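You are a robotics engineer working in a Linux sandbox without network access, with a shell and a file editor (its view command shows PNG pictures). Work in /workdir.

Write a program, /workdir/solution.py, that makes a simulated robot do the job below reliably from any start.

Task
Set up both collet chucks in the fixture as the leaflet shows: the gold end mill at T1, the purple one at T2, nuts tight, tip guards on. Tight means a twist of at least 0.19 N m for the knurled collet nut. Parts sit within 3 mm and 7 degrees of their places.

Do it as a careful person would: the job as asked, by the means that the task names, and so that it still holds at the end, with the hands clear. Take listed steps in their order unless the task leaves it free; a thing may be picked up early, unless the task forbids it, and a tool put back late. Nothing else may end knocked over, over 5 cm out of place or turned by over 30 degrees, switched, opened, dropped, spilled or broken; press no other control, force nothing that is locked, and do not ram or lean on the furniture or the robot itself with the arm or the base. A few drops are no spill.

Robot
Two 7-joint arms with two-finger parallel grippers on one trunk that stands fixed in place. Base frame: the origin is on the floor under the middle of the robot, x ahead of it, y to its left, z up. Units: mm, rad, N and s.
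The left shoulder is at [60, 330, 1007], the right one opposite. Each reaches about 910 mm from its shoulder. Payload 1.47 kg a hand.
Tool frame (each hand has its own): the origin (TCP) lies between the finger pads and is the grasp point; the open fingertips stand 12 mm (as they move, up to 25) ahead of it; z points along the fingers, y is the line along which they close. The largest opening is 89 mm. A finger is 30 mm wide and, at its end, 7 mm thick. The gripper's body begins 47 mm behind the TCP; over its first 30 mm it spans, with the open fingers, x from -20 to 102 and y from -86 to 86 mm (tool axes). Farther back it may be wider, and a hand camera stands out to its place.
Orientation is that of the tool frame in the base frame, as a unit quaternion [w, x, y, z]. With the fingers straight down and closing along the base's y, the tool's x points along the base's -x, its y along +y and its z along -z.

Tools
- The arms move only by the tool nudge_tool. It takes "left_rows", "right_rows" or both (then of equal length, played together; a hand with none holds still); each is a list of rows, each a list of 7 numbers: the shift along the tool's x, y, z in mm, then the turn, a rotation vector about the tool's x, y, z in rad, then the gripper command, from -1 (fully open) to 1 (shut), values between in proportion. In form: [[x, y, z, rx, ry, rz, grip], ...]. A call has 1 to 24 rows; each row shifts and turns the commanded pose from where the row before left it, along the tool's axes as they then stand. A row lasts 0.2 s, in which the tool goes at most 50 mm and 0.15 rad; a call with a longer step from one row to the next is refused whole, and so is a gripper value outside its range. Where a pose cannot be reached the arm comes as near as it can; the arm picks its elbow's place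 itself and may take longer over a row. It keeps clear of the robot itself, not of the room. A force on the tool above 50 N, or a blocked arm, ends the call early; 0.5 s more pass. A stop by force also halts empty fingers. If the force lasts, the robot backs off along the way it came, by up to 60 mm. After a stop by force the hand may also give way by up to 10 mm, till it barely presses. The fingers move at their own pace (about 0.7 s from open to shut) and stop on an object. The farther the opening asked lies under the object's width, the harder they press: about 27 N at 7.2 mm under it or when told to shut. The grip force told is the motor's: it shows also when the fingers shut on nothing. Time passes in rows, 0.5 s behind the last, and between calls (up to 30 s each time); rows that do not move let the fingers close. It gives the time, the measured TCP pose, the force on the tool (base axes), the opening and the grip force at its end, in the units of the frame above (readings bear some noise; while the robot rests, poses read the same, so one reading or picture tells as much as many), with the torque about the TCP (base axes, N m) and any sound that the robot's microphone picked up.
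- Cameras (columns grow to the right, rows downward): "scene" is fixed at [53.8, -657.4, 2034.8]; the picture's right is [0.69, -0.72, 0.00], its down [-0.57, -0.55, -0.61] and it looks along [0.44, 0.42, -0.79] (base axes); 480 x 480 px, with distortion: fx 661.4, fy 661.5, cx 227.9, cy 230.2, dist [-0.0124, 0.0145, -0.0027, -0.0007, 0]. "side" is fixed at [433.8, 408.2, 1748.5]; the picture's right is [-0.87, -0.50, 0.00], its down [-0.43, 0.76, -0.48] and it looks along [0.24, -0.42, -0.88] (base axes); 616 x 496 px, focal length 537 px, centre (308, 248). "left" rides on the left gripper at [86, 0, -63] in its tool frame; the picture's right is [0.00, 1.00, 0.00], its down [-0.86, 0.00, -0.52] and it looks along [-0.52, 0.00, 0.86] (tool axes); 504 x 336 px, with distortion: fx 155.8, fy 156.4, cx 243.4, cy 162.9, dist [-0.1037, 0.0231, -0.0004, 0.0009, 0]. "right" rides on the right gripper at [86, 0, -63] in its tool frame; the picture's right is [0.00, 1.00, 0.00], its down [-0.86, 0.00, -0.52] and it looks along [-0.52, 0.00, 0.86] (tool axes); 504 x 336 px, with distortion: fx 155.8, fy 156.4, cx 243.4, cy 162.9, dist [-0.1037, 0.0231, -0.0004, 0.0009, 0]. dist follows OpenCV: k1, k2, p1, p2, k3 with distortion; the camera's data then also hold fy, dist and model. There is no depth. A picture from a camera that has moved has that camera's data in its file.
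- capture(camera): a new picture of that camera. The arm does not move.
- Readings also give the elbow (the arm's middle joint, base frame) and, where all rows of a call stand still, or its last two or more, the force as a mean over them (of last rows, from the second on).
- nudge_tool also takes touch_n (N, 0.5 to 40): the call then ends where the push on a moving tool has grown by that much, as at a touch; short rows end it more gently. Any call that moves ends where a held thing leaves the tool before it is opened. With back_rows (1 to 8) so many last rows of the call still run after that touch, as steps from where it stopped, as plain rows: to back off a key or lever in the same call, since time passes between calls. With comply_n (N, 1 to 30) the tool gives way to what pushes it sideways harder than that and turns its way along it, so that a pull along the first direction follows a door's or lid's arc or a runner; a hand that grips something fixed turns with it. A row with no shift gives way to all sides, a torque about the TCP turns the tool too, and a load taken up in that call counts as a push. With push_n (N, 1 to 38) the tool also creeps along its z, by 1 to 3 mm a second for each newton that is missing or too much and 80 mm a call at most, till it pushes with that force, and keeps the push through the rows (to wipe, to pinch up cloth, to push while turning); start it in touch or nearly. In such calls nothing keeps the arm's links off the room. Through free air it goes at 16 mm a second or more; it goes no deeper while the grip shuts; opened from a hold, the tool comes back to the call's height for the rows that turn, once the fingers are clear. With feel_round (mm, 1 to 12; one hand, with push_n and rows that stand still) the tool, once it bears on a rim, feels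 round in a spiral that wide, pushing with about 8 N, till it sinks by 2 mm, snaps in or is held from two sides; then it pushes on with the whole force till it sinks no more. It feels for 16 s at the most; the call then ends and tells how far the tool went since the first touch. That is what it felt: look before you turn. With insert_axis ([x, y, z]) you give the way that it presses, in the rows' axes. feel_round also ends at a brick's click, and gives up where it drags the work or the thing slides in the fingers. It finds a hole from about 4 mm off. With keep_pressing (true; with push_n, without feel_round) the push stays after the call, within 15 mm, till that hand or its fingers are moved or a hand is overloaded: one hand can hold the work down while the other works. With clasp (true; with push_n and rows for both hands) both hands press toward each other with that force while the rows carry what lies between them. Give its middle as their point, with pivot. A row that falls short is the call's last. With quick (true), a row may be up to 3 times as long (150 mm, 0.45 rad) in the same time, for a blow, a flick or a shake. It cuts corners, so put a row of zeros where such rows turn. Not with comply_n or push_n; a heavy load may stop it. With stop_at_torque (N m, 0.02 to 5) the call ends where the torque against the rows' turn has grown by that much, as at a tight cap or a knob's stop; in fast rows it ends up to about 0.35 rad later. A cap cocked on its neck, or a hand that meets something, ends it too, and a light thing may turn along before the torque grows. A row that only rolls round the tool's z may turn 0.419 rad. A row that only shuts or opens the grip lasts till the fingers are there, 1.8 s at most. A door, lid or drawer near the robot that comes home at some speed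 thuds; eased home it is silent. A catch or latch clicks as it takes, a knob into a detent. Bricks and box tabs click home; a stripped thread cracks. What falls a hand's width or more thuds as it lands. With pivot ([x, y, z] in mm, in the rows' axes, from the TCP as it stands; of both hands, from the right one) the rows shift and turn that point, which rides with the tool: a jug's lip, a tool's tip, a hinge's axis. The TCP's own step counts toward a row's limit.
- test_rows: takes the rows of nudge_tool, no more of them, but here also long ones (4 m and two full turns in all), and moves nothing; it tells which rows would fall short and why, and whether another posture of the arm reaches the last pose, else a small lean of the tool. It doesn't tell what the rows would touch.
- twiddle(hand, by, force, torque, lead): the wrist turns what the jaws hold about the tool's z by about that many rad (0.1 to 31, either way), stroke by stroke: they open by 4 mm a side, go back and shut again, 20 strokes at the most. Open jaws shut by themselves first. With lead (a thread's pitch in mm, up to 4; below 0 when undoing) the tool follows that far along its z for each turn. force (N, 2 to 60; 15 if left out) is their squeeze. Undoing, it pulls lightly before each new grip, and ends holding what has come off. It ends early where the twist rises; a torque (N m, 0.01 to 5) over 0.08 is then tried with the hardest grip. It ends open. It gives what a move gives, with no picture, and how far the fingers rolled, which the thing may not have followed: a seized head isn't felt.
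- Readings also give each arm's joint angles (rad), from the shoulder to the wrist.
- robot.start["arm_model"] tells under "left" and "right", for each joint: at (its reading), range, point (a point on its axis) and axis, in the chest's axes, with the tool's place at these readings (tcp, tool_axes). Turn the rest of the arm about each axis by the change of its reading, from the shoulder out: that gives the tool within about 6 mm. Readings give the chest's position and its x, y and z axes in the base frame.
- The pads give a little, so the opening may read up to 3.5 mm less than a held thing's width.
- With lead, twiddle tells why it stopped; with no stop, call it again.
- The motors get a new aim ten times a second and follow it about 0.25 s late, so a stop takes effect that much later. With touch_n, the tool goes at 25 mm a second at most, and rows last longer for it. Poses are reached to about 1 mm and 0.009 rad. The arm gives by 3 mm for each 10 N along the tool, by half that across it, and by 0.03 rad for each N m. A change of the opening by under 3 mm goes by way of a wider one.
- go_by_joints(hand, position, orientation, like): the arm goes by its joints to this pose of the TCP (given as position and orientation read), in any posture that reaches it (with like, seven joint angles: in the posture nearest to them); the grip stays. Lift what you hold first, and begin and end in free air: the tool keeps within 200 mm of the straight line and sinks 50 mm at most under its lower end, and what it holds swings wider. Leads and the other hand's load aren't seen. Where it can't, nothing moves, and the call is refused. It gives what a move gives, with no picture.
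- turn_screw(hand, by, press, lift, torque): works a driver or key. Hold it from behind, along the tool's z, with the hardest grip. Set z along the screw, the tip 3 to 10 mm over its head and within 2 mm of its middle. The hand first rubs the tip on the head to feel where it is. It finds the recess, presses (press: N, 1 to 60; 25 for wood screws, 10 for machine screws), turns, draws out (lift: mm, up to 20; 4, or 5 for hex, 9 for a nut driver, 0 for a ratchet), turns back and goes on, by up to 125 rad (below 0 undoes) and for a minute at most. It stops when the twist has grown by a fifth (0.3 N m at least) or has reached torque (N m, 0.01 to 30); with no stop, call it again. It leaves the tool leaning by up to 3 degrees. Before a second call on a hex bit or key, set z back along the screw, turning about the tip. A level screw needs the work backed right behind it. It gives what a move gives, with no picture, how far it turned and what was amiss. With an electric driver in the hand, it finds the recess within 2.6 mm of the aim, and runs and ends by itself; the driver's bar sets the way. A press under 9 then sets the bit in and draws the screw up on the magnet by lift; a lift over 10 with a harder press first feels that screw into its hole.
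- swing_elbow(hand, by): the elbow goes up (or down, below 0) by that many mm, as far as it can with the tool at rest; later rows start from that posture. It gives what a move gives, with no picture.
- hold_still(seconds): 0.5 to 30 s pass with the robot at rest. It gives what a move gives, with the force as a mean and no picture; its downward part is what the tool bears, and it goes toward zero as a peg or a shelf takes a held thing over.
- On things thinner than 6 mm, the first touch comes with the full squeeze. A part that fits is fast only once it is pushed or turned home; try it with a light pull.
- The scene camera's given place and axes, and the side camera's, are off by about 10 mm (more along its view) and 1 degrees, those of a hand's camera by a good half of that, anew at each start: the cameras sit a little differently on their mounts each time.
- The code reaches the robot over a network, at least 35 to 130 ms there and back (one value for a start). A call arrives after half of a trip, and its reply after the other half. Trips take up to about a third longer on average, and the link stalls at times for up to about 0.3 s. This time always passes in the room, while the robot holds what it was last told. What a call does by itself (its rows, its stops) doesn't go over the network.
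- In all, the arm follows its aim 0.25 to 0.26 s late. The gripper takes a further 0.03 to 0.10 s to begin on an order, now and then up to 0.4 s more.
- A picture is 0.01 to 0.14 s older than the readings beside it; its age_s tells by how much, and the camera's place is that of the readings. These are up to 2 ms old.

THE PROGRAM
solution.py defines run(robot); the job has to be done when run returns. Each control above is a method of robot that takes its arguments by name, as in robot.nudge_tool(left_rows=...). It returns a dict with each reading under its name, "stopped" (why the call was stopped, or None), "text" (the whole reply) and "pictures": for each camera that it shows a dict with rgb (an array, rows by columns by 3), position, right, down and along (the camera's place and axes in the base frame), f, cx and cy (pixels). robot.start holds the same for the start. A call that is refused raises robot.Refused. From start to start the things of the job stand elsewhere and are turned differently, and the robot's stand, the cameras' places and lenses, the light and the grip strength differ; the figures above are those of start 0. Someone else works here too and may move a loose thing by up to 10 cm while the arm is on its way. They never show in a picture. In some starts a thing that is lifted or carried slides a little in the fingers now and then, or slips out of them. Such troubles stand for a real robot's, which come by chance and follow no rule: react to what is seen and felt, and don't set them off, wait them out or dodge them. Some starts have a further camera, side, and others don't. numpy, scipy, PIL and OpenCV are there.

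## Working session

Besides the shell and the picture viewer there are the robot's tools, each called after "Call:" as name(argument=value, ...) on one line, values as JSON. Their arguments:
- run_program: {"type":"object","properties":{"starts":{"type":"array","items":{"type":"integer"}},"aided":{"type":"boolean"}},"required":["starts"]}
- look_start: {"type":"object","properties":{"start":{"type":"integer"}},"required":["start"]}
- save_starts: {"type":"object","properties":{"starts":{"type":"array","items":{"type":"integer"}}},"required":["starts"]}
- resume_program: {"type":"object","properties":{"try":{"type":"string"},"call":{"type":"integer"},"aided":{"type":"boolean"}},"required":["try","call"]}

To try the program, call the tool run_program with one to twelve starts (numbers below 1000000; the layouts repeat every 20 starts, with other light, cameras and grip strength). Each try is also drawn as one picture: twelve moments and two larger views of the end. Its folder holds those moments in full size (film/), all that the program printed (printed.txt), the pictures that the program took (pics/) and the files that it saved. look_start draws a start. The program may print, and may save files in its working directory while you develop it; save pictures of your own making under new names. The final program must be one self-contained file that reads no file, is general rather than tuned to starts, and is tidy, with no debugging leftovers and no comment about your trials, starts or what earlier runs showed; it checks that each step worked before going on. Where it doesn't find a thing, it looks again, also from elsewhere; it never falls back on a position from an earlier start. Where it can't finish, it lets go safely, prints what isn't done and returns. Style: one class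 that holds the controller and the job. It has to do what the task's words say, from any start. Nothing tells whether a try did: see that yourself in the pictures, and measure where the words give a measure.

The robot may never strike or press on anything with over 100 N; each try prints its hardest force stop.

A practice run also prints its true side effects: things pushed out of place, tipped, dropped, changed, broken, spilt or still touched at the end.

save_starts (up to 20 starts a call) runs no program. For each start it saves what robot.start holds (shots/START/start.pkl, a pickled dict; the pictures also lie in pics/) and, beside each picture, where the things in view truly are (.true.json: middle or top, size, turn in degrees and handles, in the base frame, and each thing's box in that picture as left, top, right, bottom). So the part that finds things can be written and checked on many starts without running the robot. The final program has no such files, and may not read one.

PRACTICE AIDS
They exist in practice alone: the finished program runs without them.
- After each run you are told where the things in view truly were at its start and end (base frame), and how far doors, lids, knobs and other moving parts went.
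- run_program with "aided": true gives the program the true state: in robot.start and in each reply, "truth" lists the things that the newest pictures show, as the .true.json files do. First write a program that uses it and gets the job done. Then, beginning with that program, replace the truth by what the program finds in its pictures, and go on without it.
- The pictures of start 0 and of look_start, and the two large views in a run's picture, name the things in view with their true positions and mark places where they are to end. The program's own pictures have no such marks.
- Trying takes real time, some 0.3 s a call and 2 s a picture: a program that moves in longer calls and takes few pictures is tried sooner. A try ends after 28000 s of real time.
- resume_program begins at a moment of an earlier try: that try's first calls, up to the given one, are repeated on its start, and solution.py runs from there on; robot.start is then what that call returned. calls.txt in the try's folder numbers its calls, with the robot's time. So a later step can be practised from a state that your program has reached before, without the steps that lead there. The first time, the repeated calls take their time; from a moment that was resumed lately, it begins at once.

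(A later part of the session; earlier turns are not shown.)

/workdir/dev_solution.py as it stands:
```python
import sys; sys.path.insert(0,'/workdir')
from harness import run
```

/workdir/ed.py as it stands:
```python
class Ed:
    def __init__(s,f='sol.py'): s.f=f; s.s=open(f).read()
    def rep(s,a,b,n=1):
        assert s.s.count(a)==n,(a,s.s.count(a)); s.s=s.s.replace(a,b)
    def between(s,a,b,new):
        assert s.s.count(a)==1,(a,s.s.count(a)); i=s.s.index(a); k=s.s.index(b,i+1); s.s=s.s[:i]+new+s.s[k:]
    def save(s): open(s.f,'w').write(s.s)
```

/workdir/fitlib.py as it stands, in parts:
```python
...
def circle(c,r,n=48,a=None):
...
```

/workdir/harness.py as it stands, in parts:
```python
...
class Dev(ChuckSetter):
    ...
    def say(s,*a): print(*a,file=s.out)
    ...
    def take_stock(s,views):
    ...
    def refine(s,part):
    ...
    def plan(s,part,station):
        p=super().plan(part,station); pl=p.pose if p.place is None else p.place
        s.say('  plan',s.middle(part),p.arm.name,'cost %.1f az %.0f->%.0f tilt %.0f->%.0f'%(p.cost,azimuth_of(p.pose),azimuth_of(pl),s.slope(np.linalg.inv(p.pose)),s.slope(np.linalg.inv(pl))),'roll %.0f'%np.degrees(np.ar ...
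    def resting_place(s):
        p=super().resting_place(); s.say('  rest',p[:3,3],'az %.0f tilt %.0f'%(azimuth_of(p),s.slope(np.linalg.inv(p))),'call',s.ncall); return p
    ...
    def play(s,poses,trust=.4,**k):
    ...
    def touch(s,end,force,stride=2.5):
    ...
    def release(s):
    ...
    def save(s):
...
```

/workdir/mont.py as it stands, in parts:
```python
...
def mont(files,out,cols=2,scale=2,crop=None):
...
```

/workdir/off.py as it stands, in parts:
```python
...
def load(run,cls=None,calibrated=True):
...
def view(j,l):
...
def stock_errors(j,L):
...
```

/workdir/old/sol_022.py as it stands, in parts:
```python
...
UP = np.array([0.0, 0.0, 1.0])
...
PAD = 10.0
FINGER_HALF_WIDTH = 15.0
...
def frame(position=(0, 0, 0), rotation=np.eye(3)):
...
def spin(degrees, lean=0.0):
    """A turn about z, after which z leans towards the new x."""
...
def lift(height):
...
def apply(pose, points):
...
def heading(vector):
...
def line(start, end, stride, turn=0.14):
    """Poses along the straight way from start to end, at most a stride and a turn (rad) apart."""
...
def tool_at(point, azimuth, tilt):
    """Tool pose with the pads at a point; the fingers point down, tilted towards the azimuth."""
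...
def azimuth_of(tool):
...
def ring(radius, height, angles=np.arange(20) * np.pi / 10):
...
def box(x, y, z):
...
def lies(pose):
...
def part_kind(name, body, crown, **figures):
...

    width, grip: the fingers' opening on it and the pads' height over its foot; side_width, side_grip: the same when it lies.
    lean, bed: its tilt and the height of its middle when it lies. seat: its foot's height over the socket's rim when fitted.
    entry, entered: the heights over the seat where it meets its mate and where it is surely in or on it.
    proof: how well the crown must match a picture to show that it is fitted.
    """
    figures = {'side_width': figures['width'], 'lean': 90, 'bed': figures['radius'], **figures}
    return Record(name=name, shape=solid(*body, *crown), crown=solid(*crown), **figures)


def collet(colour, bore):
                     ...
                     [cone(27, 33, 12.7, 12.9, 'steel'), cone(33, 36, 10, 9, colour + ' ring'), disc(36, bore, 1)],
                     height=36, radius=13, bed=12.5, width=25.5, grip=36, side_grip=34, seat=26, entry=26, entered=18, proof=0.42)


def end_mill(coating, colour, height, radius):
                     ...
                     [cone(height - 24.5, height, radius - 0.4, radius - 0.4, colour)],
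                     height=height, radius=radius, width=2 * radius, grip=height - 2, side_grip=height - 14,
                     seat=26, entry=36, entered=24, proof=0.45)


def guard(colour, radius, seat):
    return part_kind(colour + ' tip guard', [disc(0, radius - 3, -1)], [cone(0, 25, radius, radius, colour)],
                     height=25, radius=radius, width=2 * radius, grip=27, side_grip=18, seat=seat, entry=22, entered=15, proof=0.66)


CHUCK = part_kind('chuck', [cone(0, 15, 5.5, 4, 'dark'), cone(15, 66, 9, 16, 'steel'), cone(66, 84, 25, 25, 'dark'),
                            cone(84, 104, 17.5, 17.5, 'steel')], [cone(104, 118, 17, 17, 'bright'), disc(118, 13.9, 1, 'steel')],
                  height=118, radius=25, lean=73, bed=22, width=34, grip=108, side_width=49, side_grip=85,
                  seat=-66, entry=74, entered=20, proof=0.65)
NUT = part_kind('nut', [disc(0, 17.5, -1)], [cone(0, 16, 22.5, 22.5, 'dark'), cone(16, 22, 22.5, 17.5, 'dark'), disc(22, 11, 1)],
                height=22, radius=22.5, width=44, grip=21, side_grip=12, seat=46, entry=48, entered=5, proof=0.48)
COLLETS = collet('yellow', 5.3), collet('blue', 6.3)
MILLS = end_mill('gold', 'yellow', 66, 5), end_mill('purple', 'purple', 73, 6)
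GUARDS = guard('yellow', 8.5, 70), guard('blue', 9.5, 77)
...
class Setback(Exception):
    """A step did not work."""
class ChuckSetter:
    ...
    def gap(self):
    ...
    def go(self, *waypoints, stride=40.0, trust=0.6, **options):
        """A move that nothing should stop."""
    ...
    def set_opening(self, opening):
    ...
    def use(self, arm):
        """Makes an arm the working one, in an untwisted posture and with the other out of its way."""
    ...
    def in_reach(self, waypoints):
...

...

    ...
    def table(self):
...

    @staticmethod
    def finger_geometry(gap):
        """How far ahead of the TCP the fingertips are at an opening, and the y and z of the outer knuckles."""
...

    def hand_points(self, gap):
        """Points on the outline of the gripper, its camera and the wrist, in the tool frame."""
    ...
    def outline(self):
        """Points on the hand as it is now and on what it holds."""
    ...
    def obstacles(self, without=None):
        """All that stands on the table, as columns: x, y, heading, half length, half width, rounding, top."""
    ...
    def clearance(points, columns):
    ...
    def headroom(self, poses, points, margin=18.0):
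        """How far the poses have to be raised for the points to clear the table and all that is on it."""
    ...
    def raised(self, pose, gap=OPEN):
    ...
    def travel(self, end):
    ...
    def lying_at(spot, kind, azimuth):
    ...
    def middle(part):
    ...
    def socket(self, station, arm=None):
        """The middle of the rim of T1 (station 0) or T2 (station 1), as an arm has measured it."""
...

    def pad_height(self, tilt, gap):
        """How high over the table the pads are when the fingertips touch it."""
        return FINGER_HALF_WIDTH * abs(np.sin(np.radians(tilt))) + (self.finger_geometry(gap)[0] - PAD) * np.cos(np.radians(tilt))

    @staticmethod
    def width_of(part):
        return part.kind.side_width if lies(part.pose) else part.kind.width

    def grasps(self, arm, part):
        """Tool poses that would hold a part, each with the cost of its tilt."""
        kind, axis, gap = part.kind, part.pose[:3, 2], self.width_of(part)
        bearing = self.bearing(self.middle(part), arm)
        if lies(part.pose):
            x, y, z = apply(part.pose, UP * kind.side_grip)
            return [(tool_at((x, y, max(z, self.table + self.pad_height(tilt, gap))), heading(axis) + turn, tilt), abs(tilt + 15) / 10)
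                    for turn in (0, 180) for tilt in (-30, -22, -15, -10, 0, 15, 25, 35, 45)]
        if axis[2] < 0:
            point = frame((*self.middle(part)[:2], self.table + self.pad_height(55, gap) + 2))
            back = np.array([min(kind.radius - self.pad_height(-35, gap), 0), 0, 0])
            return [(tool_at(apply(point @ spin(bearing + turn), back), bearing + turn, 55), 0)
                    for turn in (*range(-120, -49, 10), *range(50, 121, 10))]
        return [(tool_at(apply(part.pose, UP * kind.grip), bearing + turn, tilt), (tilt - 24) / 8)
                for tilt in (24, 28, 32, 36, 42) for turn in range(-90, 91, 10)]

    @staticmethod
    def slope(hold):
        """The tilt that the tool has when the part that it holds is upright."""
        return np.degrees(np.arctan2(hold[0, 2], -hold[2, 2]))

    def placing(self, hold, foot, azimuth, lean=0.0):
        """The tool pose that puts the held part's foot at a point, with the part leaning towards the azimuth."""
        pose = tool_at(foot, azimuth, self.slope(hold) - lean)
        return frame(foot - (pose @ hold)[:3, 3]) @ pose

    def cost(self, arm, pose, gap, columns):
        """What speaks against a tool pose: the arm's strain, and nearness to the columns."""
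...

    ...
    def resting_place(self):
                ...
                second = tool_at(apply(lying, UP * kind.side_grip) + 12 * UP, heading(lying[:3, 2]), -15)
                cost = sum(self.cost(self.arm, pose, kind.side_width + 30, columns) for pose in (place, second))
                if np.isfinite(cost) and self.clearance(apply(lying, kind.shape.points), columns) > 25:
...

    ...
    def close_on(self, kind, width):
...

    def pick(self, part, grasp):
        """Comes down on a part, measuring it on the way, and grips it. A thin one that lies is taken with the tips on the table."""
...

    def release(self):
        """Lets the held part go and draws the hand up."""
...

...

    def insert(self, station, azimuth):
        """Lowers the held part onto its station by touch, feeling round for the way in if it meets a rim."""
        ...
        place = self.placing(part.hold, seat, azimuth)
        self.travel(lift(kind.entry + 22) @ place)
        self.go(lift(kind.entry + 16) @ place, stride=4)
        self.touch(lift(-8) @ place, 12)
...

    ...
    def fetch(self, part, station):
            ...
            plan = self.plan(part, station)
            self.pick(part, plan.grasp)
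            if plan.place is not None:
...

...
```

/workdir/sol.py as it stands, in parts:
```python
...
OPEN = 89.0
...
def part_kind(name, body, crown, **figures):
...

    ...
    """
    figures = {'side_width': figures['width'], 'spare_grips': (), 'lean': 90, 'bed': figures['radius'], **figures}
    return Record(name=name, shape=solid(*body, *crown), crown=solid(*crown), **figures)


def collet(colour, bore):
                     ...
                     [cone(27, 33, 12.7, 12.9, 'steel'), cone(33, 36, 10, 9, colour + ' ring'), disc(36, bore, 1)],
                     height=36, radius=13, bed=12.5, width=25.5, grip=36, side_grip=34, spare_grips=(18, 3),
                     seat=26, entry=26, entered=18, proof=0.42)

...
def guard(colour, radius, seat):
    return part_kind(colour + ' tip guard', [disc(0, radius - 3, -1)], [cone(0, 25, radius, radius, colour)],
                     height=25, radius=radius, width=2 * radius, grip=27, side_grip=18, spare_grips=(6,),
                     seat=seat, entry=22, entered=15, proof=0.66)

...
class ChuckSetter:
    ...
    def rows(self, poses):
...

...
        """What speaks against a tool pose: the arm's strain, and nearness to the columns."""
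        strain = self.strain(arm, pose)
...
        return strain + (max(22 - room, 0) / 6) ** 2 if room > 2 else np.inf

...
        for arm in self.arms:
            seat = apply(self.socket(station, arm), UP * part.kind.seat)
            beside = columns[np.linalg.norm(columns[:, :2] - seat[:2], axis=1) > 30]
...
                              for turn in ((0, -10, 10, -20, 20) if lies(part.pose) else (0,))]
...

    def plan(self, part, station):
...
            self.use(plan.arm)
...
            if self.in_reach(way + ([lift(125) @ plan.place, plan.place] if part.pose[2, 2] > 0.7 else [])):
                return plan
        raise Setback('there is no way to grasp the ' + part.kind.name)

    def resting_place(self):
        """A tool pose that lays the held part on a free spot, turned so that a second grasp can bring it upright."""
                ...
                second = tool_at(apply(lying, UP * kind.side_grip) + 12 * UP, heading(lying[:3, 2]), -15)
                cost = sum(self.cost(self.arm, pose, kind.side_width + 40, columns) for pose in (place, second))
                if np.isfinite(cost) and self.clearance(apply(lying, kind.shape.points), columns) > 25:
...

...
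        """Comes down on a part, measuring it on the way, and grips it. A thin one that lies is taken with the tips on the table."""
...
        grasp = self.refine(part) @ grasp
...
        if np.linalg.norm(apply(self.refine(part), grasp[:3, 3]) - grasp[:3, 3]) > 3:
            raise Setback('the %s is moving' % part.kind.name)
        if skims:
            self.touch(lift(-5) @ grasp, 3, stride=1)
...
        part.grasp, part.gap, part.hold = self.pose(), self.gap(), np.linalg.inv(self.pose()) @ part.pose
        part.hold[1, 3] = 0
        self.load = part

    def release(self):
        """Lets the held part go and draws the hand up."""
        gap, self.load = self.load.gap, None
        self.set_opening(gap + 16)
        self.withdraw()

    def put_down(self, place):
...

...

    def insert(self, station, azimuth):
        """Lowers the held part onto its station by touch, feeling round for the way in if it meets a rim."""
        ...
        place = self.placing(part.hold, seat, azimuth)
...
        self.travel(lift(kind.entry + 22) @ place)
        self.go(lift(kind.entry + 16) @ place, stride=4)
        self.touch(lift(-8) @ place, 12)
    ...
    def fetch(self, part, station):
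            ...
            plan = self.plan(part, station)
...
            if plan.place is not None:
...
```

```bash
cd /workdir
cat > e1.py <<'E'
from ed import Ed
e=Ed()
e.between("    def pad_height(self","    @staticmethod\n    def slope",'''    def pad_height(self, tilt, gap):
        """How high over the table the pads are when the fingertips touch it."""
        return FINGER_HALF_WIDTH * abs(np.sin(np.radians(tilt))) + (self.finger_geometry(gap)[0] - PAD) * np.cos(np.radians(tilt))

    def over_table(self, pose, gap):
        return apply(pose, self.hand_points(gap))[:, 2].min() - self.table

    def grasps(self, arm, part):
        """Ways to hold a part: the tool's pose, the opening, the cost, and whether the part can be fitted like that."""
        kind, bearing = part.kind, self.bearing(self.middle(part), arm)
        if lies(part.pose):
            yield from self.side_grasps(part)
        elif part.pose[2, 2] < 0:
            point = frame((*self.middle(part)[:2], self.table + self.pad_height(55, kind.width) + 2))
            back = np.array([min(kind.radius - self.pad_height(-35, kind.width), 0), 0, 0])
            for azimuth in bearing + np.r_[-120:-49:10, 50:121:10]:
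                yield Record(pose=tool_at(apply(point @ spin(azimuth), back), azimuth, 55), gap=kind.width, cost=0, fits=False)
        else:
            for tilt, azimuth in itertools.product((24, 28, 32, 36, 42), bearing + np.r_[-90:91:10]):
                yield Record(pose=tool_at(apply(part.pose, UP * kind.grip), azimuth, tilt), gap=kind.width, cost=(tilt - 24) / 8, fits=True)

    def side_grasps(self, part):
        """Ways to hold a part that lies. The hand may be tilted along the part and rolled round it, as long as the pads still bite."""
        kind, axis = part.kind, part.pose[:3, 2]
        for grip, turn, tilt, roll in itertools.product((kind.side_grip, *kind.spare_grips), (0, 180),
                                                        (-30, -22, -15, -10, 0, 15, 25, 35, 45), (0, -10, 10, -15, 15, -25, 25)):
            rolled = frame(apply(part.pose, UP * grip), Rotation.from_rotvec(axis * np.radians(roll)).as_matrix())
            pose = rolled @ tool_at((0, 0, 0), heading(axis) + turn, tilt)
            rise = max(-self.over_table(pose, kind.side_width), 0) / rolled[2, 2]
            bite = self.pad_height(tilt, kind.side_width) - rise
            if bite > 1.8:
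                yield Record(pose=frame(rise * rolled[:3, 2]) @ pose, gap=kind.side_width, cost=abs(tilt + 15) / 15 + abs(roll) / 10 + 15 / bite,
                             fits=grip == kind.side_grip and 0 < self.slope(np.linalg.inv(pose) @ part.pose) < 81 and bite > 3.5)

''')
e.rep("figures = {'side_width': figures['width'], ","figures = {'side_width': figures['width'], 'spare_grips': (), ")
e.rep("the same when it lies.\n","the same when it lies.\n    spare_grips: other places along it where it can be taken, but only to be moved.\n")
e.rep("grip=36, side_grip=34, seat=26,","grip=36, side_grip=34, spare_grips=(18, 3),\n                     seat=26,")
e.rep("side_grip=height - 14,\n                     seat","side_grip=height - 14,\n                     spare_grips=(height / 2, 14), seat")
e.rep("grip=27, side_grip=18, seat=seat,","grip=27, side_grip=18, spare_grips=(6,),\n                     seat=seat,")
e.between("    def cost(self, arm","    def resting_place(",'''    def cost(self, arm, pose, opening, columns):
        """What speaks against a tool pose: the arm's strain, and nearness to the columns."""
        strain = self.strain(arm, pose)
        room = self.clearance(apply(pose, self.hand_points(opening)), columns) if np.isfinite(strain) else 0
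        return strain + (max(22 - room, 0) / 6) ** 2 if room > 2 else np.inf

    def plans(self, part, station):
        """Grasps, best first, each with its arm and with the tool's pose at the station; None if the part has to be laid down first."""
        columns, plans = self.obstacles(without=part), []
        for arm in self.arms:
            seat = apply(self.socket(station, arm), UP * part.kind.seat)
            beside = columns[np.linalg.norm(columns[:, :2] - seat[:2], axis=1) > 30]
            for grasp in self.grasps(arm, part):
                grasp.arm, grasp.opening, grasp.place = arm, grasp.gap + (13 if lies(part.pose) else 20), None
                grasp.cost += self.cost(arm, grasp.pose, grasp.opening, columns)
                if grasp.fits and np.isfinite(grasp.cost):
                    places = [self.placing(np.linalg.inv(grasp.pose) @ part.pose, seat, self.bearing(seat, arm) + turn)
                              for turn in ((0, -10, 10, -20, 20) if lies(part.pose) else (0,))]
                    costs = [self.cost(arm, place, grasp.opening, beside) for place in places]
                    grasp.place = places[np.argmin(costs)]
                grasp.cost += 12 if grasp.place is None else min(costs)
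                plans.append(grasp)
        return sorted((plan for plan in plans if np.isfinite(plan.cost)), key=lambda plan: plan.cost)

    def plan(self, part, station):
        """The best grasp that its arm can reach."""
        for plan in self.plans(part, station)[:25]:
            self.use(plan.arm)
            way = [lift(80) @ plan.pose, plan.pose, lift(80) @ plan.pose]
            if self.in_reach(way + ([lift(125) @ plan.place, plan.place] if part.pose[2, 2] > 0.7 else [])):
                return plan
        raise Setback('there is no way to grasp the ' + part.kind.name)

''')
e.rep("kind.side_width + 30, columns","kind.side_width + 40, columns")
e.between("    def pick(self, part, grasp):","    def release(self):",'''    def pick(self, part, plan):
        """Comes down on a part, measuring it on the way, and grips it. A thin one that lies is taken with the tips on the table."""
        self.travel(self.raised(lift(55) @ plan.pose))
        grasp = self.refine(part) @ plan.pose
        self.set_opening(plan.opening)
        self.go(self.raised(lift(25) @ grasp, plan.opening), stride=15)
        grasp = self.refine(part) @ grasp
        skims = self.over_table(grasp, plan.gap) < 1
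        self.go(lift(7 * skims) @ grasp, stride=5, touch_n=10)
        if np.linalg.norm(apply(self.refine(part), grasp[:3, 3]) - grasp[:3, 3]) > 3:
            raise Setback('the %s is moving' % part.kind.name)
        if skims:
            self.touch(lift(-5) @ grasp, 3, stride=1)
            level = self.over_table(self.pose(), self.gap())
            if level > 4:
                raise Setback('the fingers landed on something')
            part.pose = lift(level) @ part.pose
            self.play([lift(level) @ grasp], trust=0)
        self.close_on(part.kind, plan.gap)
        part.grasp, part.gap, part.hold = self.pose(), self.gap(), np.linalg.inv(self.pose()) @ part.pose
        part.hold[1, 3] = 0
        self.load = part

''')
e.rep("self.pick(part, plan.grasp)","self.pick(part, plan)")
e.rep("""        self.travel(lift(kind.entry + 22) @ place)
""","""        self.carry_to(place)
        self.travel(lift(kind.entry + 22) @ place)
""")
e.rep("""    def insert(self, station, azimuth):""",'''    def carry_to(self, place):
        """Brings the held part low over the open bench to the front of its station, so that it would not fall far."""
        if self.load.support != 'station':
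            point = place[:3, 3] - 120 * spin(azimuth_of(place))[:3, 0]
            pose = tool_at((*point[:2], self.table), azimuth_of(place), min(self.slope(self.load.hold), 30))
            self.travel(lift(self.headroom([pose], self.outline())) @ pose)

    def insert(self, station, azimuth):''')
e.save()
e=Ed('harness.py')
e.rep("p.grasp if p.place","p.pose if p.place"); e.rep("azimuth_of(p.grasp)","azimuth_of(p.pose)"); e.rep("np.linalg.inv(p.grasp)","np.linalg.inv(p.pose)")
e.rep("'RELAY' if","'roll %.0f'%np.degrees(np.arcsin(p.pose[2,1])),'RELAY' if")
e.save()
E
python e1.py; cat > cover.py <<'E'
from off import *
j,L=load('021_start9'); j.state=L[0][3]
V=[view(j,l) for l in L[12:16]]; j.take_stock(V); print(stock_errors(j,L[12:16]))
j.loose=[p for p in j.loose if p.kind not in (CHUCK,*COLLETS,MILLS[0])]
for k,st in [(CHUCK,0),(CHUCK,1),(COLLETS[0],0),(COLLETS[1],1)]: j.fitted.append(Record(kind=k,pose=j.socket(st)@lift(k.seat),support='station'))
def at(kind,x,y,h): return Record(kind=kind,support='table',pose=j.lying_at(frame((x,y,j.table)),kind,h))
t=time.time(); P=j.plans(at(MILLS[0],743,-206,108),0); print(len(P),time.time()-t,[(p.arm.name,round(p.cost,1),p.place is None) for p in P[:3]])
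rng=np.random.default_rng(0); im=np.full((420,900,3),255,np.uint8); ims=[]
cols=j.obstacles()
for kind in (MILLS[0],GUARDS[0],CHUCK,NUT):
    im=np.full((400,900,3),255,np.uint8)
    G=box(np.arange(450,850,3),np.arange(-450,450,3),[j.table+5])
    for c in cols:
        x,y,a,l,w,r,top=c; R=spin(a)[:2,:2]
        pts=np.array([R@(np.array([sx*l,sy*w]))+q[:2]+[x,y] for sx in(-1,1) for sy in(-1,1) for q in ring(r,0)])
        cv2.fillConvexPoly(im,cv2.convexHull(np.c_[450-pts[:,1],850-pts[:,0]].astype(np.int32)),(200,200,200))
    n=[0,0,0]
    while sum(n)<70:
        p=at(kind,rng.uniform(520,790),rng.uniform(-380,300),rng.uniform(0,360))
        if j.clearance(apply(p.pose,kind.shape.points),cols)<0.5: continue
        P=j.plans(p,0); k=2 if not P else int(P[0].place is None); n[k]+=1
        a,b=[(int(450-q[1]),int(850-q[0])) for q in (p.pose[:3,3],apply(p.pose,UP*kind.height))]
        c=[(0,160,0),(255,0,0),(0,0,255)][k]; cv2.line(im,a,b,c,2); cv2.circle(im,b,4,c,-1)
    print(kind.name,n); ims.append(im)
mont(ims,'v/a.png',2,1)
E
time OMP_NUM_THREADS=1 python cover.py
```

```text
leafl 3/0 chuck 4/-0 end m 1/-1 c 0.6 q0.70 c 0.4 q0.68 pem 2.1 q0.31 gem 0.7 q0.35 n 1.6 q0.58 n 0.9 q0.39 btg 0.3 q0.60 ytg 0.7 q0.69 bc 0.7 q0.27 yc 0.7 q0.27
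42 0.1941051483154297 [('right', np.float64(20.8), True), ('right', np.float64(21.7), True), ('right', np.float64(21.7), True)]
gold end mill [26, 33, 11]
yellow tip guard [45, 11, 14]
chuck [60, 8, 2]
nut [50, 13, 7]
real	0m56.574s
user	0m55.965s
sys	0m0.192s
```

View /workdir/v/a.png

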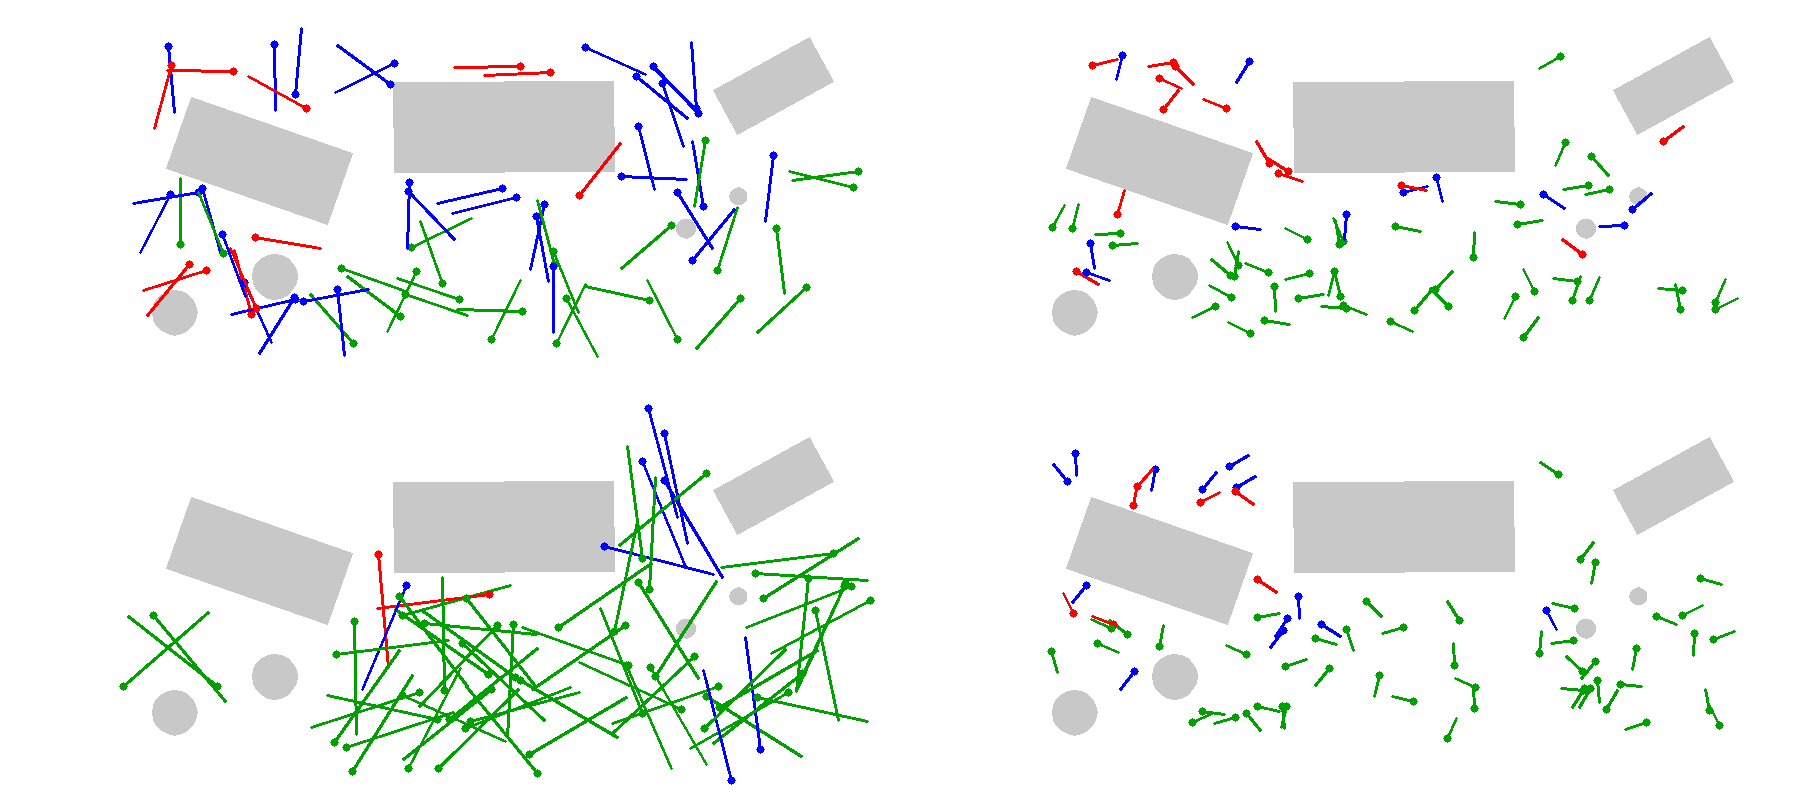

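Call:
resume_program(try="021_start9", call=228, aided=true)

```text
start 9: the program ran to its end; ended at 427 s after 66 calls; force stops 0; side effects: none; picture: runs/024_start9/film.png
truly, at the start (base frame, mm): collet chuck middle [699.0, 231.0, 807.0], turned -47.0 degrees; yellow ringed collet middle [579.0, -213.0, 758.0], turned 109.0 degrees; gold coated end mill middle [749.0, -298.0, 779.0], turned 120.0 degrees; yellow tip guard middle [653.0, -288.0, 752.0], turned 72.0 degrees; collet chuck middle [671.0, 146.0, 807.0], turned -5.0 degrees; blue ringed collet middle [707.0, -412.0, 758.0], turned 94.0 degrees; purple coated end mill middle [777.0, -347.0, 782.0], turned 160.0 degrees; blue tip guard middle [621.0, -236.0, 752.0], turned 95.0 degrees; knurled collet nut middle [573.0, 176.0, 751.0], turned 91.0 degrees; knurled collet nut middle [536.0, 276.0, 751.0], turned 95.0 degrees; chuck stand middle [685.0, 189.0, 777.0], turned -109.0 degrees
truly, at the end (base frame, mm): collet chuck middle [724.0, 5.0, 817.0], turned -90.0 degrees; yellow ringed collet middle [724.0, 5.0, 868.0], turned 117.0 degrees; gold coated end mill middle [724.0, 5.0, 883.0], turned 45.0 degrees; yellow tip guard middle [653.0, -288.0, 752.0], turned 72.0 degrees; collet chuck middle [723.0, -115.0, 817.0], turned 90.0 degrees; blue ringed collet middle [723.0, -116.0, 868.0], turned 124.0 degrees; purple coated end mill middle [777.0, -347.0, 782.0], turned 160.0 degrees; blue tip guard middle [621.0, -236.0, 752.0], turned 95.0 degrees; knurled collet nut middle [573.0, 176.0, 751.0], turned 91.0 degrees; knurled collet nut middle [536.0, 276.0, 751.0], turned 95.0 degrees; chuck stand middle [685.0, 189.0, 777.0], turned -109.0 degrees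; end mill stand middle [763.0, -323.0, 755.0], turned -60.0 degrees
```

```bash
cd /workdir && cat $(ls -d runs/* | tail -1)/dev.txt | cut -c1-230
```

```text
stock #4 leafl 2/0 chuck 3/0 end m 1/-0 pem 1.8 q0.35 n 1.1 q0.59 n 1.3 q0.39 gem!lying 0.8 q0.46 btg 0.6 q0.71 ytg 0.8 q0.75
STEP fit gem 0 t 343.2 call 10
  examine #6 lying q0.49  err [ 0.3 -0.4 -0.4] tilt 90 yaw -163 hd 107
  plan [ 743.3 -206.4  744.6] right cost 20.9 az -73->-73 tilt -0->-0 roll 0 RELAY call 17
  refine #6 q0.49 a523 err [-0.1 -1.4 -0.4] tilt 90 yaw -163 hd 108
  refine #7 q0.53 a614 err [ 0.4 -1.1 -0.4] tilt 90 yaw -163 hd 108
  refine #8 q0.48 a766 err [ 1.6 -0.8 -0.4] tilt 90 yaw -163 hd 110
  touch over end [-0.2 -1.   6. ] stopped in row 10 (right hand) F [-0.8  0.8  1.5] gap 22.4 call 25
  rest [ 583.3 -193.7  763.9] az -83 tilt 0 call 28
  touch over end [ 1.1 -1.3  5.5] stopped in row 12 (right hand) F [ 0.  -1.   1.2] gap 9.7 call 30
  release foot [ 586.2 -209.1  746.1] gap 9.7
  examine #11 lying q0.48  err [-0.2 -1.  -0.4] tilt 90 yaw -173 hd 97
  plan [ 580.8 -177.   744.6] right cost 5.5 az 97->27 tilt -15->75 roll 0  call 38
  refine #11 q0.63 a487 err [ 0.2 -2.  -0.4] tilt 90 yaw -173 hd 96
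  refine #12 q0.61 a550 err [ 0.3 -1.5 -0.4] tilt 90 yaw -173 hd 97
  refine #13 q0.57 a591 err [ 0.8 -2.3 -0.4] tilt 90 yaw -173 hd 97
  touch over end [0.5 0.8 6.1] stopped in row 10 (right hand) F [ 0.6  0.5 -0.2] gap 23.4 call 46
  bend [ 28.  19.  -1. 139.  -1. -47.   1.] gap 9.9 t 402.2
    miss [ 8.9 -0.2 -3.3  0.1  1.8  0. ] rows 25 call 55 [ 27.  46.  -0. 109.  -0. -51.   0.] []
  touch over end [-0.9 -0.2  9.5] None F [-2.4 -0.8  8.1] gap 9.9 call 55
  release foot [723.1   5.2 851.5] gap 9.9
    miss [ 8.8 -0.2 -3.4  0.1  1.8  0. ] rows 1 call 56 [ 27.  46.  -0. 109.  -0. -51.   0.] []
  bend [ 27.  12.  -0. 109.   0.  37.  -0.] gap 88.8 t 419.2
  inspect #16 gem q 0.83 0.83 0.83 0.77 off [ 1.2  0.  -1. ] seat err [-0.9 -0.1 -0.4] tilt 0 yaw 45
```

```bash
cd /workdir && cat > e1.py <<'E'
from ed import Ed
e=Ed()
e.rep('''        gap, self.load = self.load.gap, None
''','''        gap, self.load = self.load.gap, None
        if self.pose()[2, 3] > self.arm.aim[2, 3] + 3:
            self.play([self.pose()], trust=0)
''')
e.save()
e=Ed('harness.py')
e.s+='''class Dropper(Dev):
    """Practice only: lets go of parts in mid-carry, to exercise the recovery."""
    P=0.6; KINDS=None
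    def __init__(s,r):
        super().__init__(r); s.rng=np.random.default_rng(int(r.start['pictures']['scene']['rgb'][::7,::7].sum())); s.done=set(); s.left=None
    def insert(s,station,azimuth):
        k=(s.load.kind.name,station)
        if k not in s.done and s.rng.random()<s.P and (s.KINDS is None or any(n in k[0] for n in s.KINDS)):
            d=np.linalg.norm((s.socket(station)-s.pose())[:2,3])+150
            s.left=s.rng.uniform(.1,.9)*d
        s.done.add(k)
        try: super().insert(station,azimuth)
        finally: s.left=None
    def play(s,poses,trust=.4,**k):
        if s.left is not None and s.load:
            last=s.arm.aim
            for i,p in enumerate(poses):
                s.left-=np.linalg.norm((p-last)[:3,3]); last=p
                if s.left<0 and i<23:
                    s.left=None; rows=s.rows(poses[:i+2]); rows[-1][6]=1-2*(s.gap()+12)/OPEN
                    s.state=s.robot.nudge_tool(**{s.arm.name+'_rows':rows+[[0]*6+[rows[-1][6]]]}); s.arm.aim=s.pose()
                    s.say('  DROP',s.load.kind.name,'foot',(s.pose()@s.load.hold)[:3,3],'call',s.ncall); s.set_opening(0)
                    return 'practice drop'
        return super().play(poses,trust,**k)
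'''
e.save()
E
python e1.py; cat > solution.py <<'E'
import sys; sys.path.insert(0,'/workdir')
import harness
def run(robot): harness.run(robot,harness.Dropper)
E
cat > brief.py <<'E'
import sys,glob,re
for d in sorted(glob.glob('runs/%s_*'%sys.argv[1])):
    print('==',d,open(d+'/printed.txt').read().strip()[-200:])
    L=open(d+'/dev.txt').read().split('\n'); last=None; n=0
    for l in L:
        if l.startswith('STEP'): step=l; n=0
        if re.search('SETBACK|DROP|Trace|Error|END|RELAY|FEEL|MISSING|heard',l) or ('examine' in l and ('lying' in l or 'inverted' in l or 'tilt 0 ' not in l)):
            n+=1
            if n==1 and 'END' not in l: print(step)
            if n<=int(sys.argv[2]) or 'END' in l: print(re.sub(r'stock (#\d+).*MISSING',r'  stock \1 MISSING',re.sub(r' \[[^\]]*\] [\d.]+$','',l))[:150])
E
```

```text
(no output)
```

Call:
run_program(starts=[3,5,6,8], aided=true)

```text
start 3: the program ran to its end; ended at 32 s after 22 calls; force stops 0; side effects: none; picture: runs/025_start3/film.png
truly, at the start (base frame, mm): collet chuck middle [730.0, 251.0, 807.0], turned -51.0 degrees; yellow ringed collet middle [576.0, -183.0, 758.0], turned 74.0 degrees; gold coated end mill middle [719.0, -215.0, 779.0], turned 101.0 degrees; yellow tip guard middle [538.0, -290.0, 752.0], turned 67.0 degrees; collet chuck middle [695.0, 168.0, 807.0], turned -9.0 degrees; blue ringed collet middle [560.0, -229.0, 758.0], turned 82.0 degrees; purple coated end mill middle [730.0, -270.0, 782.0], turned 141.0 degrees; blue tip guard middle [650.0, -251.0, 752.0], turned 67.0 degrees; knurled collet nut middle [583.0, 134.0, 751.0], turned 118.0 degrees; knurled collet nut middle [535.0, 288.0, 751.0], turned 71.0 degrees
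truly, at the end (base frame, mm): collet chuck middle [730.0, 251.0, 807.0], turned -51.0 degrees; yellow ringed collet middle [576.0, -183.0, 758.0], turned 74.0 degrees; gold coated end mill middle [719.0, -215.0, 779.0], turned 101.0 degrees; yellow tip guard middle [538.0, -290.0, 752.0], turned 67.0 degrees; collet chuck middle [695.0, 168.0, 807.0], turned -9.0 degrees; blue ringed collet middle [560.0, -229.0, 758.0], turned 82.0 degrees; purple coated end mill middle [730.0, -270.0, 782.0], turned 141.0 degrees; blue tip guard middle [650.0, -251.0, 752.0], turned 67.0 degrees; knurled collet nut middle [583.0, 134.0, 751.0], turned 118.0 degrees; knurled collet nut middle [535.0, 288.0, 751.0], turned 71.0 degrees; end mill stand middle [724.0, -242.0, 755.0], turned -79.0 degrees; collet chuck leaflet middle [997.0, -18.0, 873.0], turned -98.0 degrees; chuck stand middle [713.0, 210.0, 777.0], turned -113.0 degrees
Not done: T2 chuck, T2 chuck keyed, T1 chuck, T1 chuck keyed, T1 yellow collet, T2 blue collet, T1 gold end mill, T2 purple end mill, T2 nut, T2 nut tight, T1 nut, T1 nut tight, T1 yellow tip guard, T2 blue tip guard

start 5: the program ran to its end; ended at 58 s after 40 calls; force stops 0; side effects: none; picture: runs/025_start5/film.png
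truly, at the start (base frame, mm): collet chuck middle [685.0, 248.0, 807.0], turned -4.0 degrees; yellow ringed collet middle [633.0, -184.0, 758.0], turned 64.0 degrees; gold coated end mill middle [753.0, -279.0, 779.0], turned 69.0 degrees; yellow tip guard middle [579.0, -305.0, 752.0], turned 71.0 degrees; collet chuck middle [722.0, 165.0, 807.0], turned 38.0 degrees; blue ringed collet middle [722.0, -407.0, 758.0], turned 83.0 degrees; purple coated end mill middle [733.0, -331.0, 782.0], turned 109.0 degrees; blue tip guard middle [526.0, -326.0, 752.0], turned 73.0 degrees; knurled collet nut middle [542.0, 47.0, 751.0], turned 94.0 degrees; knurled collet nut middle [542.0, 285.0, 751.0], turned 121.0 degrees
truly, at the end (base frame, mm): collet chuck middle [685.0, 248.0, 807.0], turned -4.0 degrees; yellow ringed collet middle [633.0, -184.0, 758.0], turned 64.0 degrees; gold coated end mill middle [753.0, -279.0, 779.0], turned 69.0 degrees; yellow tip guard middle [579.0, -305.0, 752.0], turned 71.0 degrees; collet chuck middle [722.0, 165.0, 807.0], turned 38.0 degrees; blue ringed collet middle [722.0, -407.0, 758.0], turned 83.0 degrees; purple coated end mill middle [733.0, -331.0, 782.0], turned 109.0 degrees; blue tip guard middle [526.0, -326.0, 752.0], turned 73.0 degrees; knurled collet nut middle [542.0, 47.0, 751.0], turned 94.0 degrees; knurled collet nut middle [542.0, 285.0, 751.0], turned 121.0 degrees; chuck stand middle [704.0, 207.0, 777.0], turned -66.0 degrees; collet chuck leaflet middle [928.0, 27.0, 873.0], turned -88.0 degrees; end mill stand middle [743.0, -305.0, 755.0], turned -111.0 degrees
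Not done: T2 chuck, T2 chuck keyed, T1 chuck, T1 chuck keyed, T1 yellow collet, T2 blue collet, T1 gold end mill, T2 purple end mill, T2 nut, T2 nut tight, T1 nut, T1 nut tight, T1 yellow tip guard, T2 blue tip guard

start 6: the program ran to its end; ended at 33 s after 22 calls; force stops 0; side effects: none; picture: runs/025_start6/film.png
truly, at the start (base frame, mm): collet chuck middle [680.0, 240.0, 807.0], turned -18.0 degrees; yellow ringed collet middle [592.0, -176.0, 758.0], turned 104.0 degrees; gold coated end mill middle [721.0, -279.0, 779.0], turned 126.0 degrees; yellow tip guard middle [620.0, -313.0, 752.0], turned 128.0 degrees; collet chuck middle [695.0, 151.0, 807.0], turned 24.0 degrees; blue ringed collet middle [701.0, -409.0, 758.0], turned 85.0 degrees; purple coated end mill middle [754.0, -324.0, 782.0], turned 166.0 degrees; blue tip guard middle [585.0, -410.0, 752.0], turned 81.0 degrees; knurled collet nut middle [551.0, 39.0, 751.0], turned 94.0 degrees; knurled collet nut middle [571.0, 308.0, 751.0], turned 99.0 degrees; chuck stand middle [687.0, 195.0, 777.0], turned -80.0 degrees
truly, at the end (base frame, mm): collet chuck middle [680.0, 240.0, 807.0], turned -18.0 degrees; yellow ringed collet middle [592.0, -176.0, 758.0], turned 104.0 degrees; gold coated end mill middle [721.0, -279.0, 779.0], turned 126.0 degrees; yellow tip guard middle [620.0, -313.0, 752.0], turned 128.0 degrees; collet chuck middle [695.0, 151.0, 807.0], turned 24.0 degrees; blue ringed collet middle [701.0, -409.0, 758.0], turned 85.0 degrees; purple coated end mill middle [754.0, -324.0, 782.0], turned 166.0 degrees; blue tip guard middle [585.0, -410.0, 752.0], turned 81.0 degrees; knurled collet nut middle [551.0, 39.0, 751.0], turned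 94.0 degrees; knurled collet nut middle [571.0, 308.0, 751.0], turned 99.0 degrees; end mill stand middle [738.0, -301.0, 755.0], turned -54.0 degrees; collet chuck leaflet middle [953.0, -109.0, 873.0], turned -104.0 degrees; chuck stand middle [687.0, 195.0, 777.0], turned -80.0 degrees
Not done: T2 chuck, T2 chuck keyed, T1 chuck, T1 chuck keyed, T1 yellow collet, T2 blue collet, T1 gold end mill, T2 purple end mill, T2 nut, T2 nut tight, T1 nut, T1 nut tight, T1 yellow tip guard, T2 blue tip guard

start 8: the program ran to its end; ended at 980 s after 702 calls; force stops 0; side effects: cc nut on the floor; picture: runs/025_start8/film.png
truly, at the start (base frame, mm): collet chuck middle [698.0, 234.0, 807.0], turned -11.0 degrees; yellow ringed collet middle [584.0, -164.0, 758.0], turned 88.0 degrees; gold coated end mill middle [770.0, -310.0, 779.0], turned 72.0 degrees; yellow tip guard middle [622.0, -254.0, 752.0], turned 108.0 degrees; collet chuck middle [724.0, 147.0, 807.0], turned 31.0 degrees; blue ringed collet middle [682.0, -386.0, 758.0], turned 116.0 degrees; purple coated end mill middle [753.0, -363.0, 782.0], turned 112.0 degrees; blue tip guard middle [520.0, -327.0, 752.0], turned 123.0 degrees; knurled collet nut middle [544.0, 166.0, 751.0], turned 124.0 degrees; knurled collet nut middle [545.0, 269.0, 751.0], turned 68.0 degrees; chuck stand middle [711.0, 190.0, 777.0], turned -73.0 degrees
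truly, at the end (base frame, mm): collet chuck middle [723.0, -114.0, 817.0], turned -90.0 degrees; yellow ringed collet middle [627.0, -76.0, 758.0], turned 93.0 degrees; gold coated end mill middle [770.0, -309.0, 779.0], turned 71.0 degrees; yellow tip guard middle [622.0, -254.0, 752.0], turned 108.0 degrees; collet chuck middle [610.0, 136.0, 761.0], turned -133.0 degrees; blue ringed collet middle [723.0, -115.0, 868.0], turned 142.0 degrees; purple coated end mill middle [724.0, -115.0, 886.0], turned -38.0 degrees; blue tip guard middle [520.0, -327.0, 752.0], turned 123.0 degrees; knurled collet nut middle [894.0, 219.0, 11.0], turned 146.0 degrees; knurled collet nut middle [568.0, 140.0, 751.0], turned 79.0 degrees; chuck stand middle [711.0, 191.0, 777.0], turned -73.0 degrees; end mill stand middle [760.0, -336.0, 755.0], turned -109.0 degrees
Not done: T1 chuck, T1 chuck keyed, T1 yellow collet, T1 gold end mill, T2 nut, T2 nut tight, T1 nut, T1 nut tight, T1 yellow tip guard, T2 blue tip guard
```

```bash
cd /workdir; python brief.py 025 9
```

```text
== runs/025_start3 ck, T2 chuck keyed, T1 chuck, T1 chuck keyed, T1 yellow collet, T2 blue collet, T1 gold end mill, T2 purple end mill, T2 nut, T2 nut tight, T1 nut, T1 nut tight, T1 yellow tip guard, T2 blue tip guardTraceback (most recent call last):
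  File "/workdir/brief.py", line 9, in <module>
    if n==1 and 'END' not in l: print(step)
                                      ^^^^
NameError: name 'step' is not defined
```

```bash
cd /workdir && sed -i 's/last=None; n=0/step="";n=0/' brief.py; for s in 3 5 6; do cat runs/025_start$s/dev.txt | cut -c1-220; done; head -7 runs/025_start8/dev.txt | cut -c1-200; python brief.py 025 12 | sed -n '/start8/,$p'
```

```text
rims right 0.89 [723.2 -55.6 749.8] 90.0 [-3.   0.6 -0.5] [-0.7 -0.7 -0.5]
  touch over end [0.8 0.3 0.1] None F [-0.2 -0.3  0.5] gap 0.0 call 22
  SETBACK the socket could not be felt t 32.2 call 22 [ 0.8  0.7 -0.5  1.7  0.3  0.4  0.2] 0.0
END t 32.2 calls 22 pics 7 cpu 1
rims right 0.87 [723.  -53.8 734.8] 90.1 [ 1.7 -2.  -1.1] [-8.4 -4.4  8.6]
  touch over end [ 0.2 -0.1 13.7] stopped in row 6 (right hand): F [ 0.  -0.3  0.8] gap 0.0 call 22
rims right 0.88 [723.  -53.8 739.5] 90.1 [ 1.7 -2.  -5.8] [-8.1 -4.3  8.7]
rims left 0.82 [722.8 -55.  748.2] 90.1 [3.6 1.7 1.7] [-10.3   8.    4.5]
  touch over end [ 1.3 -0.4  0. ] None F [-0.3  1.   1.6] gap 0.0 call 40
  SETBACK the socket could not be felt t 57.6 call 40 [ 1.   0.8 -0.6  1.5  0.4  0.6  0.3] 0.0
END t 57.6 calls 40 pics 12 cpu 3
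rims right 0.91 [722.4 -55.2 745.8] 90.0 [ 4.7  1.5 -0.2] [ -0.1 -15.2  -5.4]
  touch over end [ 0.8 -1.4  2.6] None F [-1.  -1.1  2.3] gap 0.0 call 22
  SETBACK the socket could not be felt t 33.2 call 22 [ 0.8  0.6 -0.5  1.8  0.3  0.4  0.2] 0.0
END t 33.2 calls 22 pics 7 cpu 1
rims right 0.91 [723.2 -53.8 746.1] 89.9 [10.1  3.3 -0.3] [-4.1 -1.2  3. ]
  touch over end [ 0.7 -0.2  2.4] stopped in row 18 (right hand) F [0.  0.4 0.6] gap 0.3 call 22
rims right 0.91 [723.1 -53.8 739.6] 89.9 [10.   3.4  6.3] [-3.8 -1.1  2.9]
rims left 0.86 [722.7 -55.1 744.3] 90.1 [ 3.   6.4 -0.3] [ 0.4 12.3 -7.6]
  touch over end [ 1.1 -0.1  4.3] stopped in row 16 (left hand): F [-0.2 -0.3  0.4] gap 0.3 call 40
rims left 0.86 [722.7 -55.1 739.6] 90.1 [3.  6.4 4.4] [ 0.4 12.3 -7.7]
stock #16 leafl 3/-0 chuck 4/-1 end m 2/-1 c 1.0 q0.67 c 1.3 q0.68 pem 2.1 q0.53 gem 1.3 q0.60 n 1.2 q0.71 n 1.4 q0.48 btg 0.5 q0.62 bc 1.6 q0.31 yc 1.5 q0.34 ytg 1.9 q0.76
== runs/025_start8 Not done: T1 chuck, T1 chuck keyed, T1 yellow collet, T1 gold end mill, T2 nut, T2 nut tight, T1 nut, T1 nut tight, T1 yellow tip guard, T2 blue tip guard
STEP fit c 1 t 73.1 call 52
  DROP chuck foot [698.2  98.7 843. ] call 64
    ['heard: thud']
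  SETBACK practice drop t 93.4 call 65
  SETBACK the chuck is not on its station t 100.4 call 72
  SETBACK the chuck is no longer where it was t 124.4 call 89
  stock #30 MISSING ['nut', 'nut']
  SETBACK stopped in row 8 (left hand): the held thing left the tool; the commanded pose is now the measured one t 158.0 call 113
  SETBACK the chuck is not on its station t 165.3 call 120
  SETBACK the chuck is no longer where it was t 188.8 call 137
  SETBACK the chuck is no longer where it was t 213.9 call 154
  stock #49 MISSING ['nut']
STEP fit c 0 t 300.8 call 207
  examine #59 lying q0.57  err [-0.9 -0.6 -0.4] tilt 73 yaw -80 hd -150
  DROP chuck foot [571.5  80.1 841.9] call 226
  SETBACK practice drop t 332.8 call 227
  SETBACK the chuck is not on its station t 340.0 call 234
  SETBACK the chuck is no longer where it was t 362.6 call 251
  SETBACK the chuck is no longer where it was t 386.3 call 268
  SETBACK the chuck is no longer where it was t 409.4 call 285
  SETBACK the chuck is no longer where it was t 432.0 call 302
  SETBACK the chuck is no longer where it was t 455.8 call 319
  SETBACK the chuck is no longer where it was t 479.6 call 336
STEP fit pem 1 t 527.9 call 372
  DROP purple end mill foot [ 621.1 -174.9  793.3] call 382
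  SETBACK practice drop t 541.5 call 383
  SETBACK the purple end mill is not on its station t 548.6 call 390
  examine #117 lying q0.54  err [-0.9  0.6 -0.4] tilt 90 yaw 97 hd -172
  plan [ 594.1 -200.4  745.6] right cost 21.7 az 8->8 tilt -15->-15 roll 0 RELAY call 411
  SETBACK the purple end mill is moving t 582.1 call 418
  examine #127 lying q0.53  err [-0.6  0.7 -0.4] tilt 90 yaw 97 hd -173
  plan [ 594.4 -200.3  745.6] right cost 14.5 az 7->7 tilt -15->-15 roll 0 RELAY call 439
  SETBACK the purple end mill is moving t 618.0 call 446
  examine #137 lying q0.52  err [-0.7  0.6 -0.4] tilt 90 yaw 97 hd -173
  plan [ 594.3 -200.4  745.6] right cost 14.5 az 7->7 tilt -15->-15 roll 0 RELAY call 467
  examine #142 lying q0.49  err [-0.3  0.  -0.4] tilt 90 yaw 176 hd -94
STEP fit n 1 t 718.4 call 514
  examine #149 lying q0.51 [0.16, 0.29] err [  83.3 -134.2   11.1] tilt 0 yaw 72 hd -109
  SETBACK the nut is moving t 737.1 call 528
  examine #158 lying q0.51 [0.14, 0.22] err [  83.4 -133.    11.1] tilt 0 yaw 72 hd -111
  SETBACK the nut is moving t 774.8 call 554
  examine #167 lying q0.55 [-0.3, 0.06] err [  82.7 -137.5   11.1] tilt 0 yaw 72 hd 47
  plan [619.7 145.5 762.1] left cost 17.6 az 47->47 tilt 15->15 roll 10 RELAY call 573
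  SETBACK the nut is moving t 812.1 call 580
  examine #176 lying q0.51 [0.17, 0.25] err [  83.2 -134.    11.1] tilt 0 yaw 72 hd -106
  SETBACK the nut is moving t 848.5 call 606
  examine #185 lying q0.50 [0.17, 0.29] err [  83.7 -133.3   11.1] tilt 0 yaw 72 hd -106
  SETBACK the fingers missed the nut t 888.7 call 634
  DROP nut foot [574.8 119.2 807.6] call 662
END t 980.3 calls 702 pics 209 cpu 119
```

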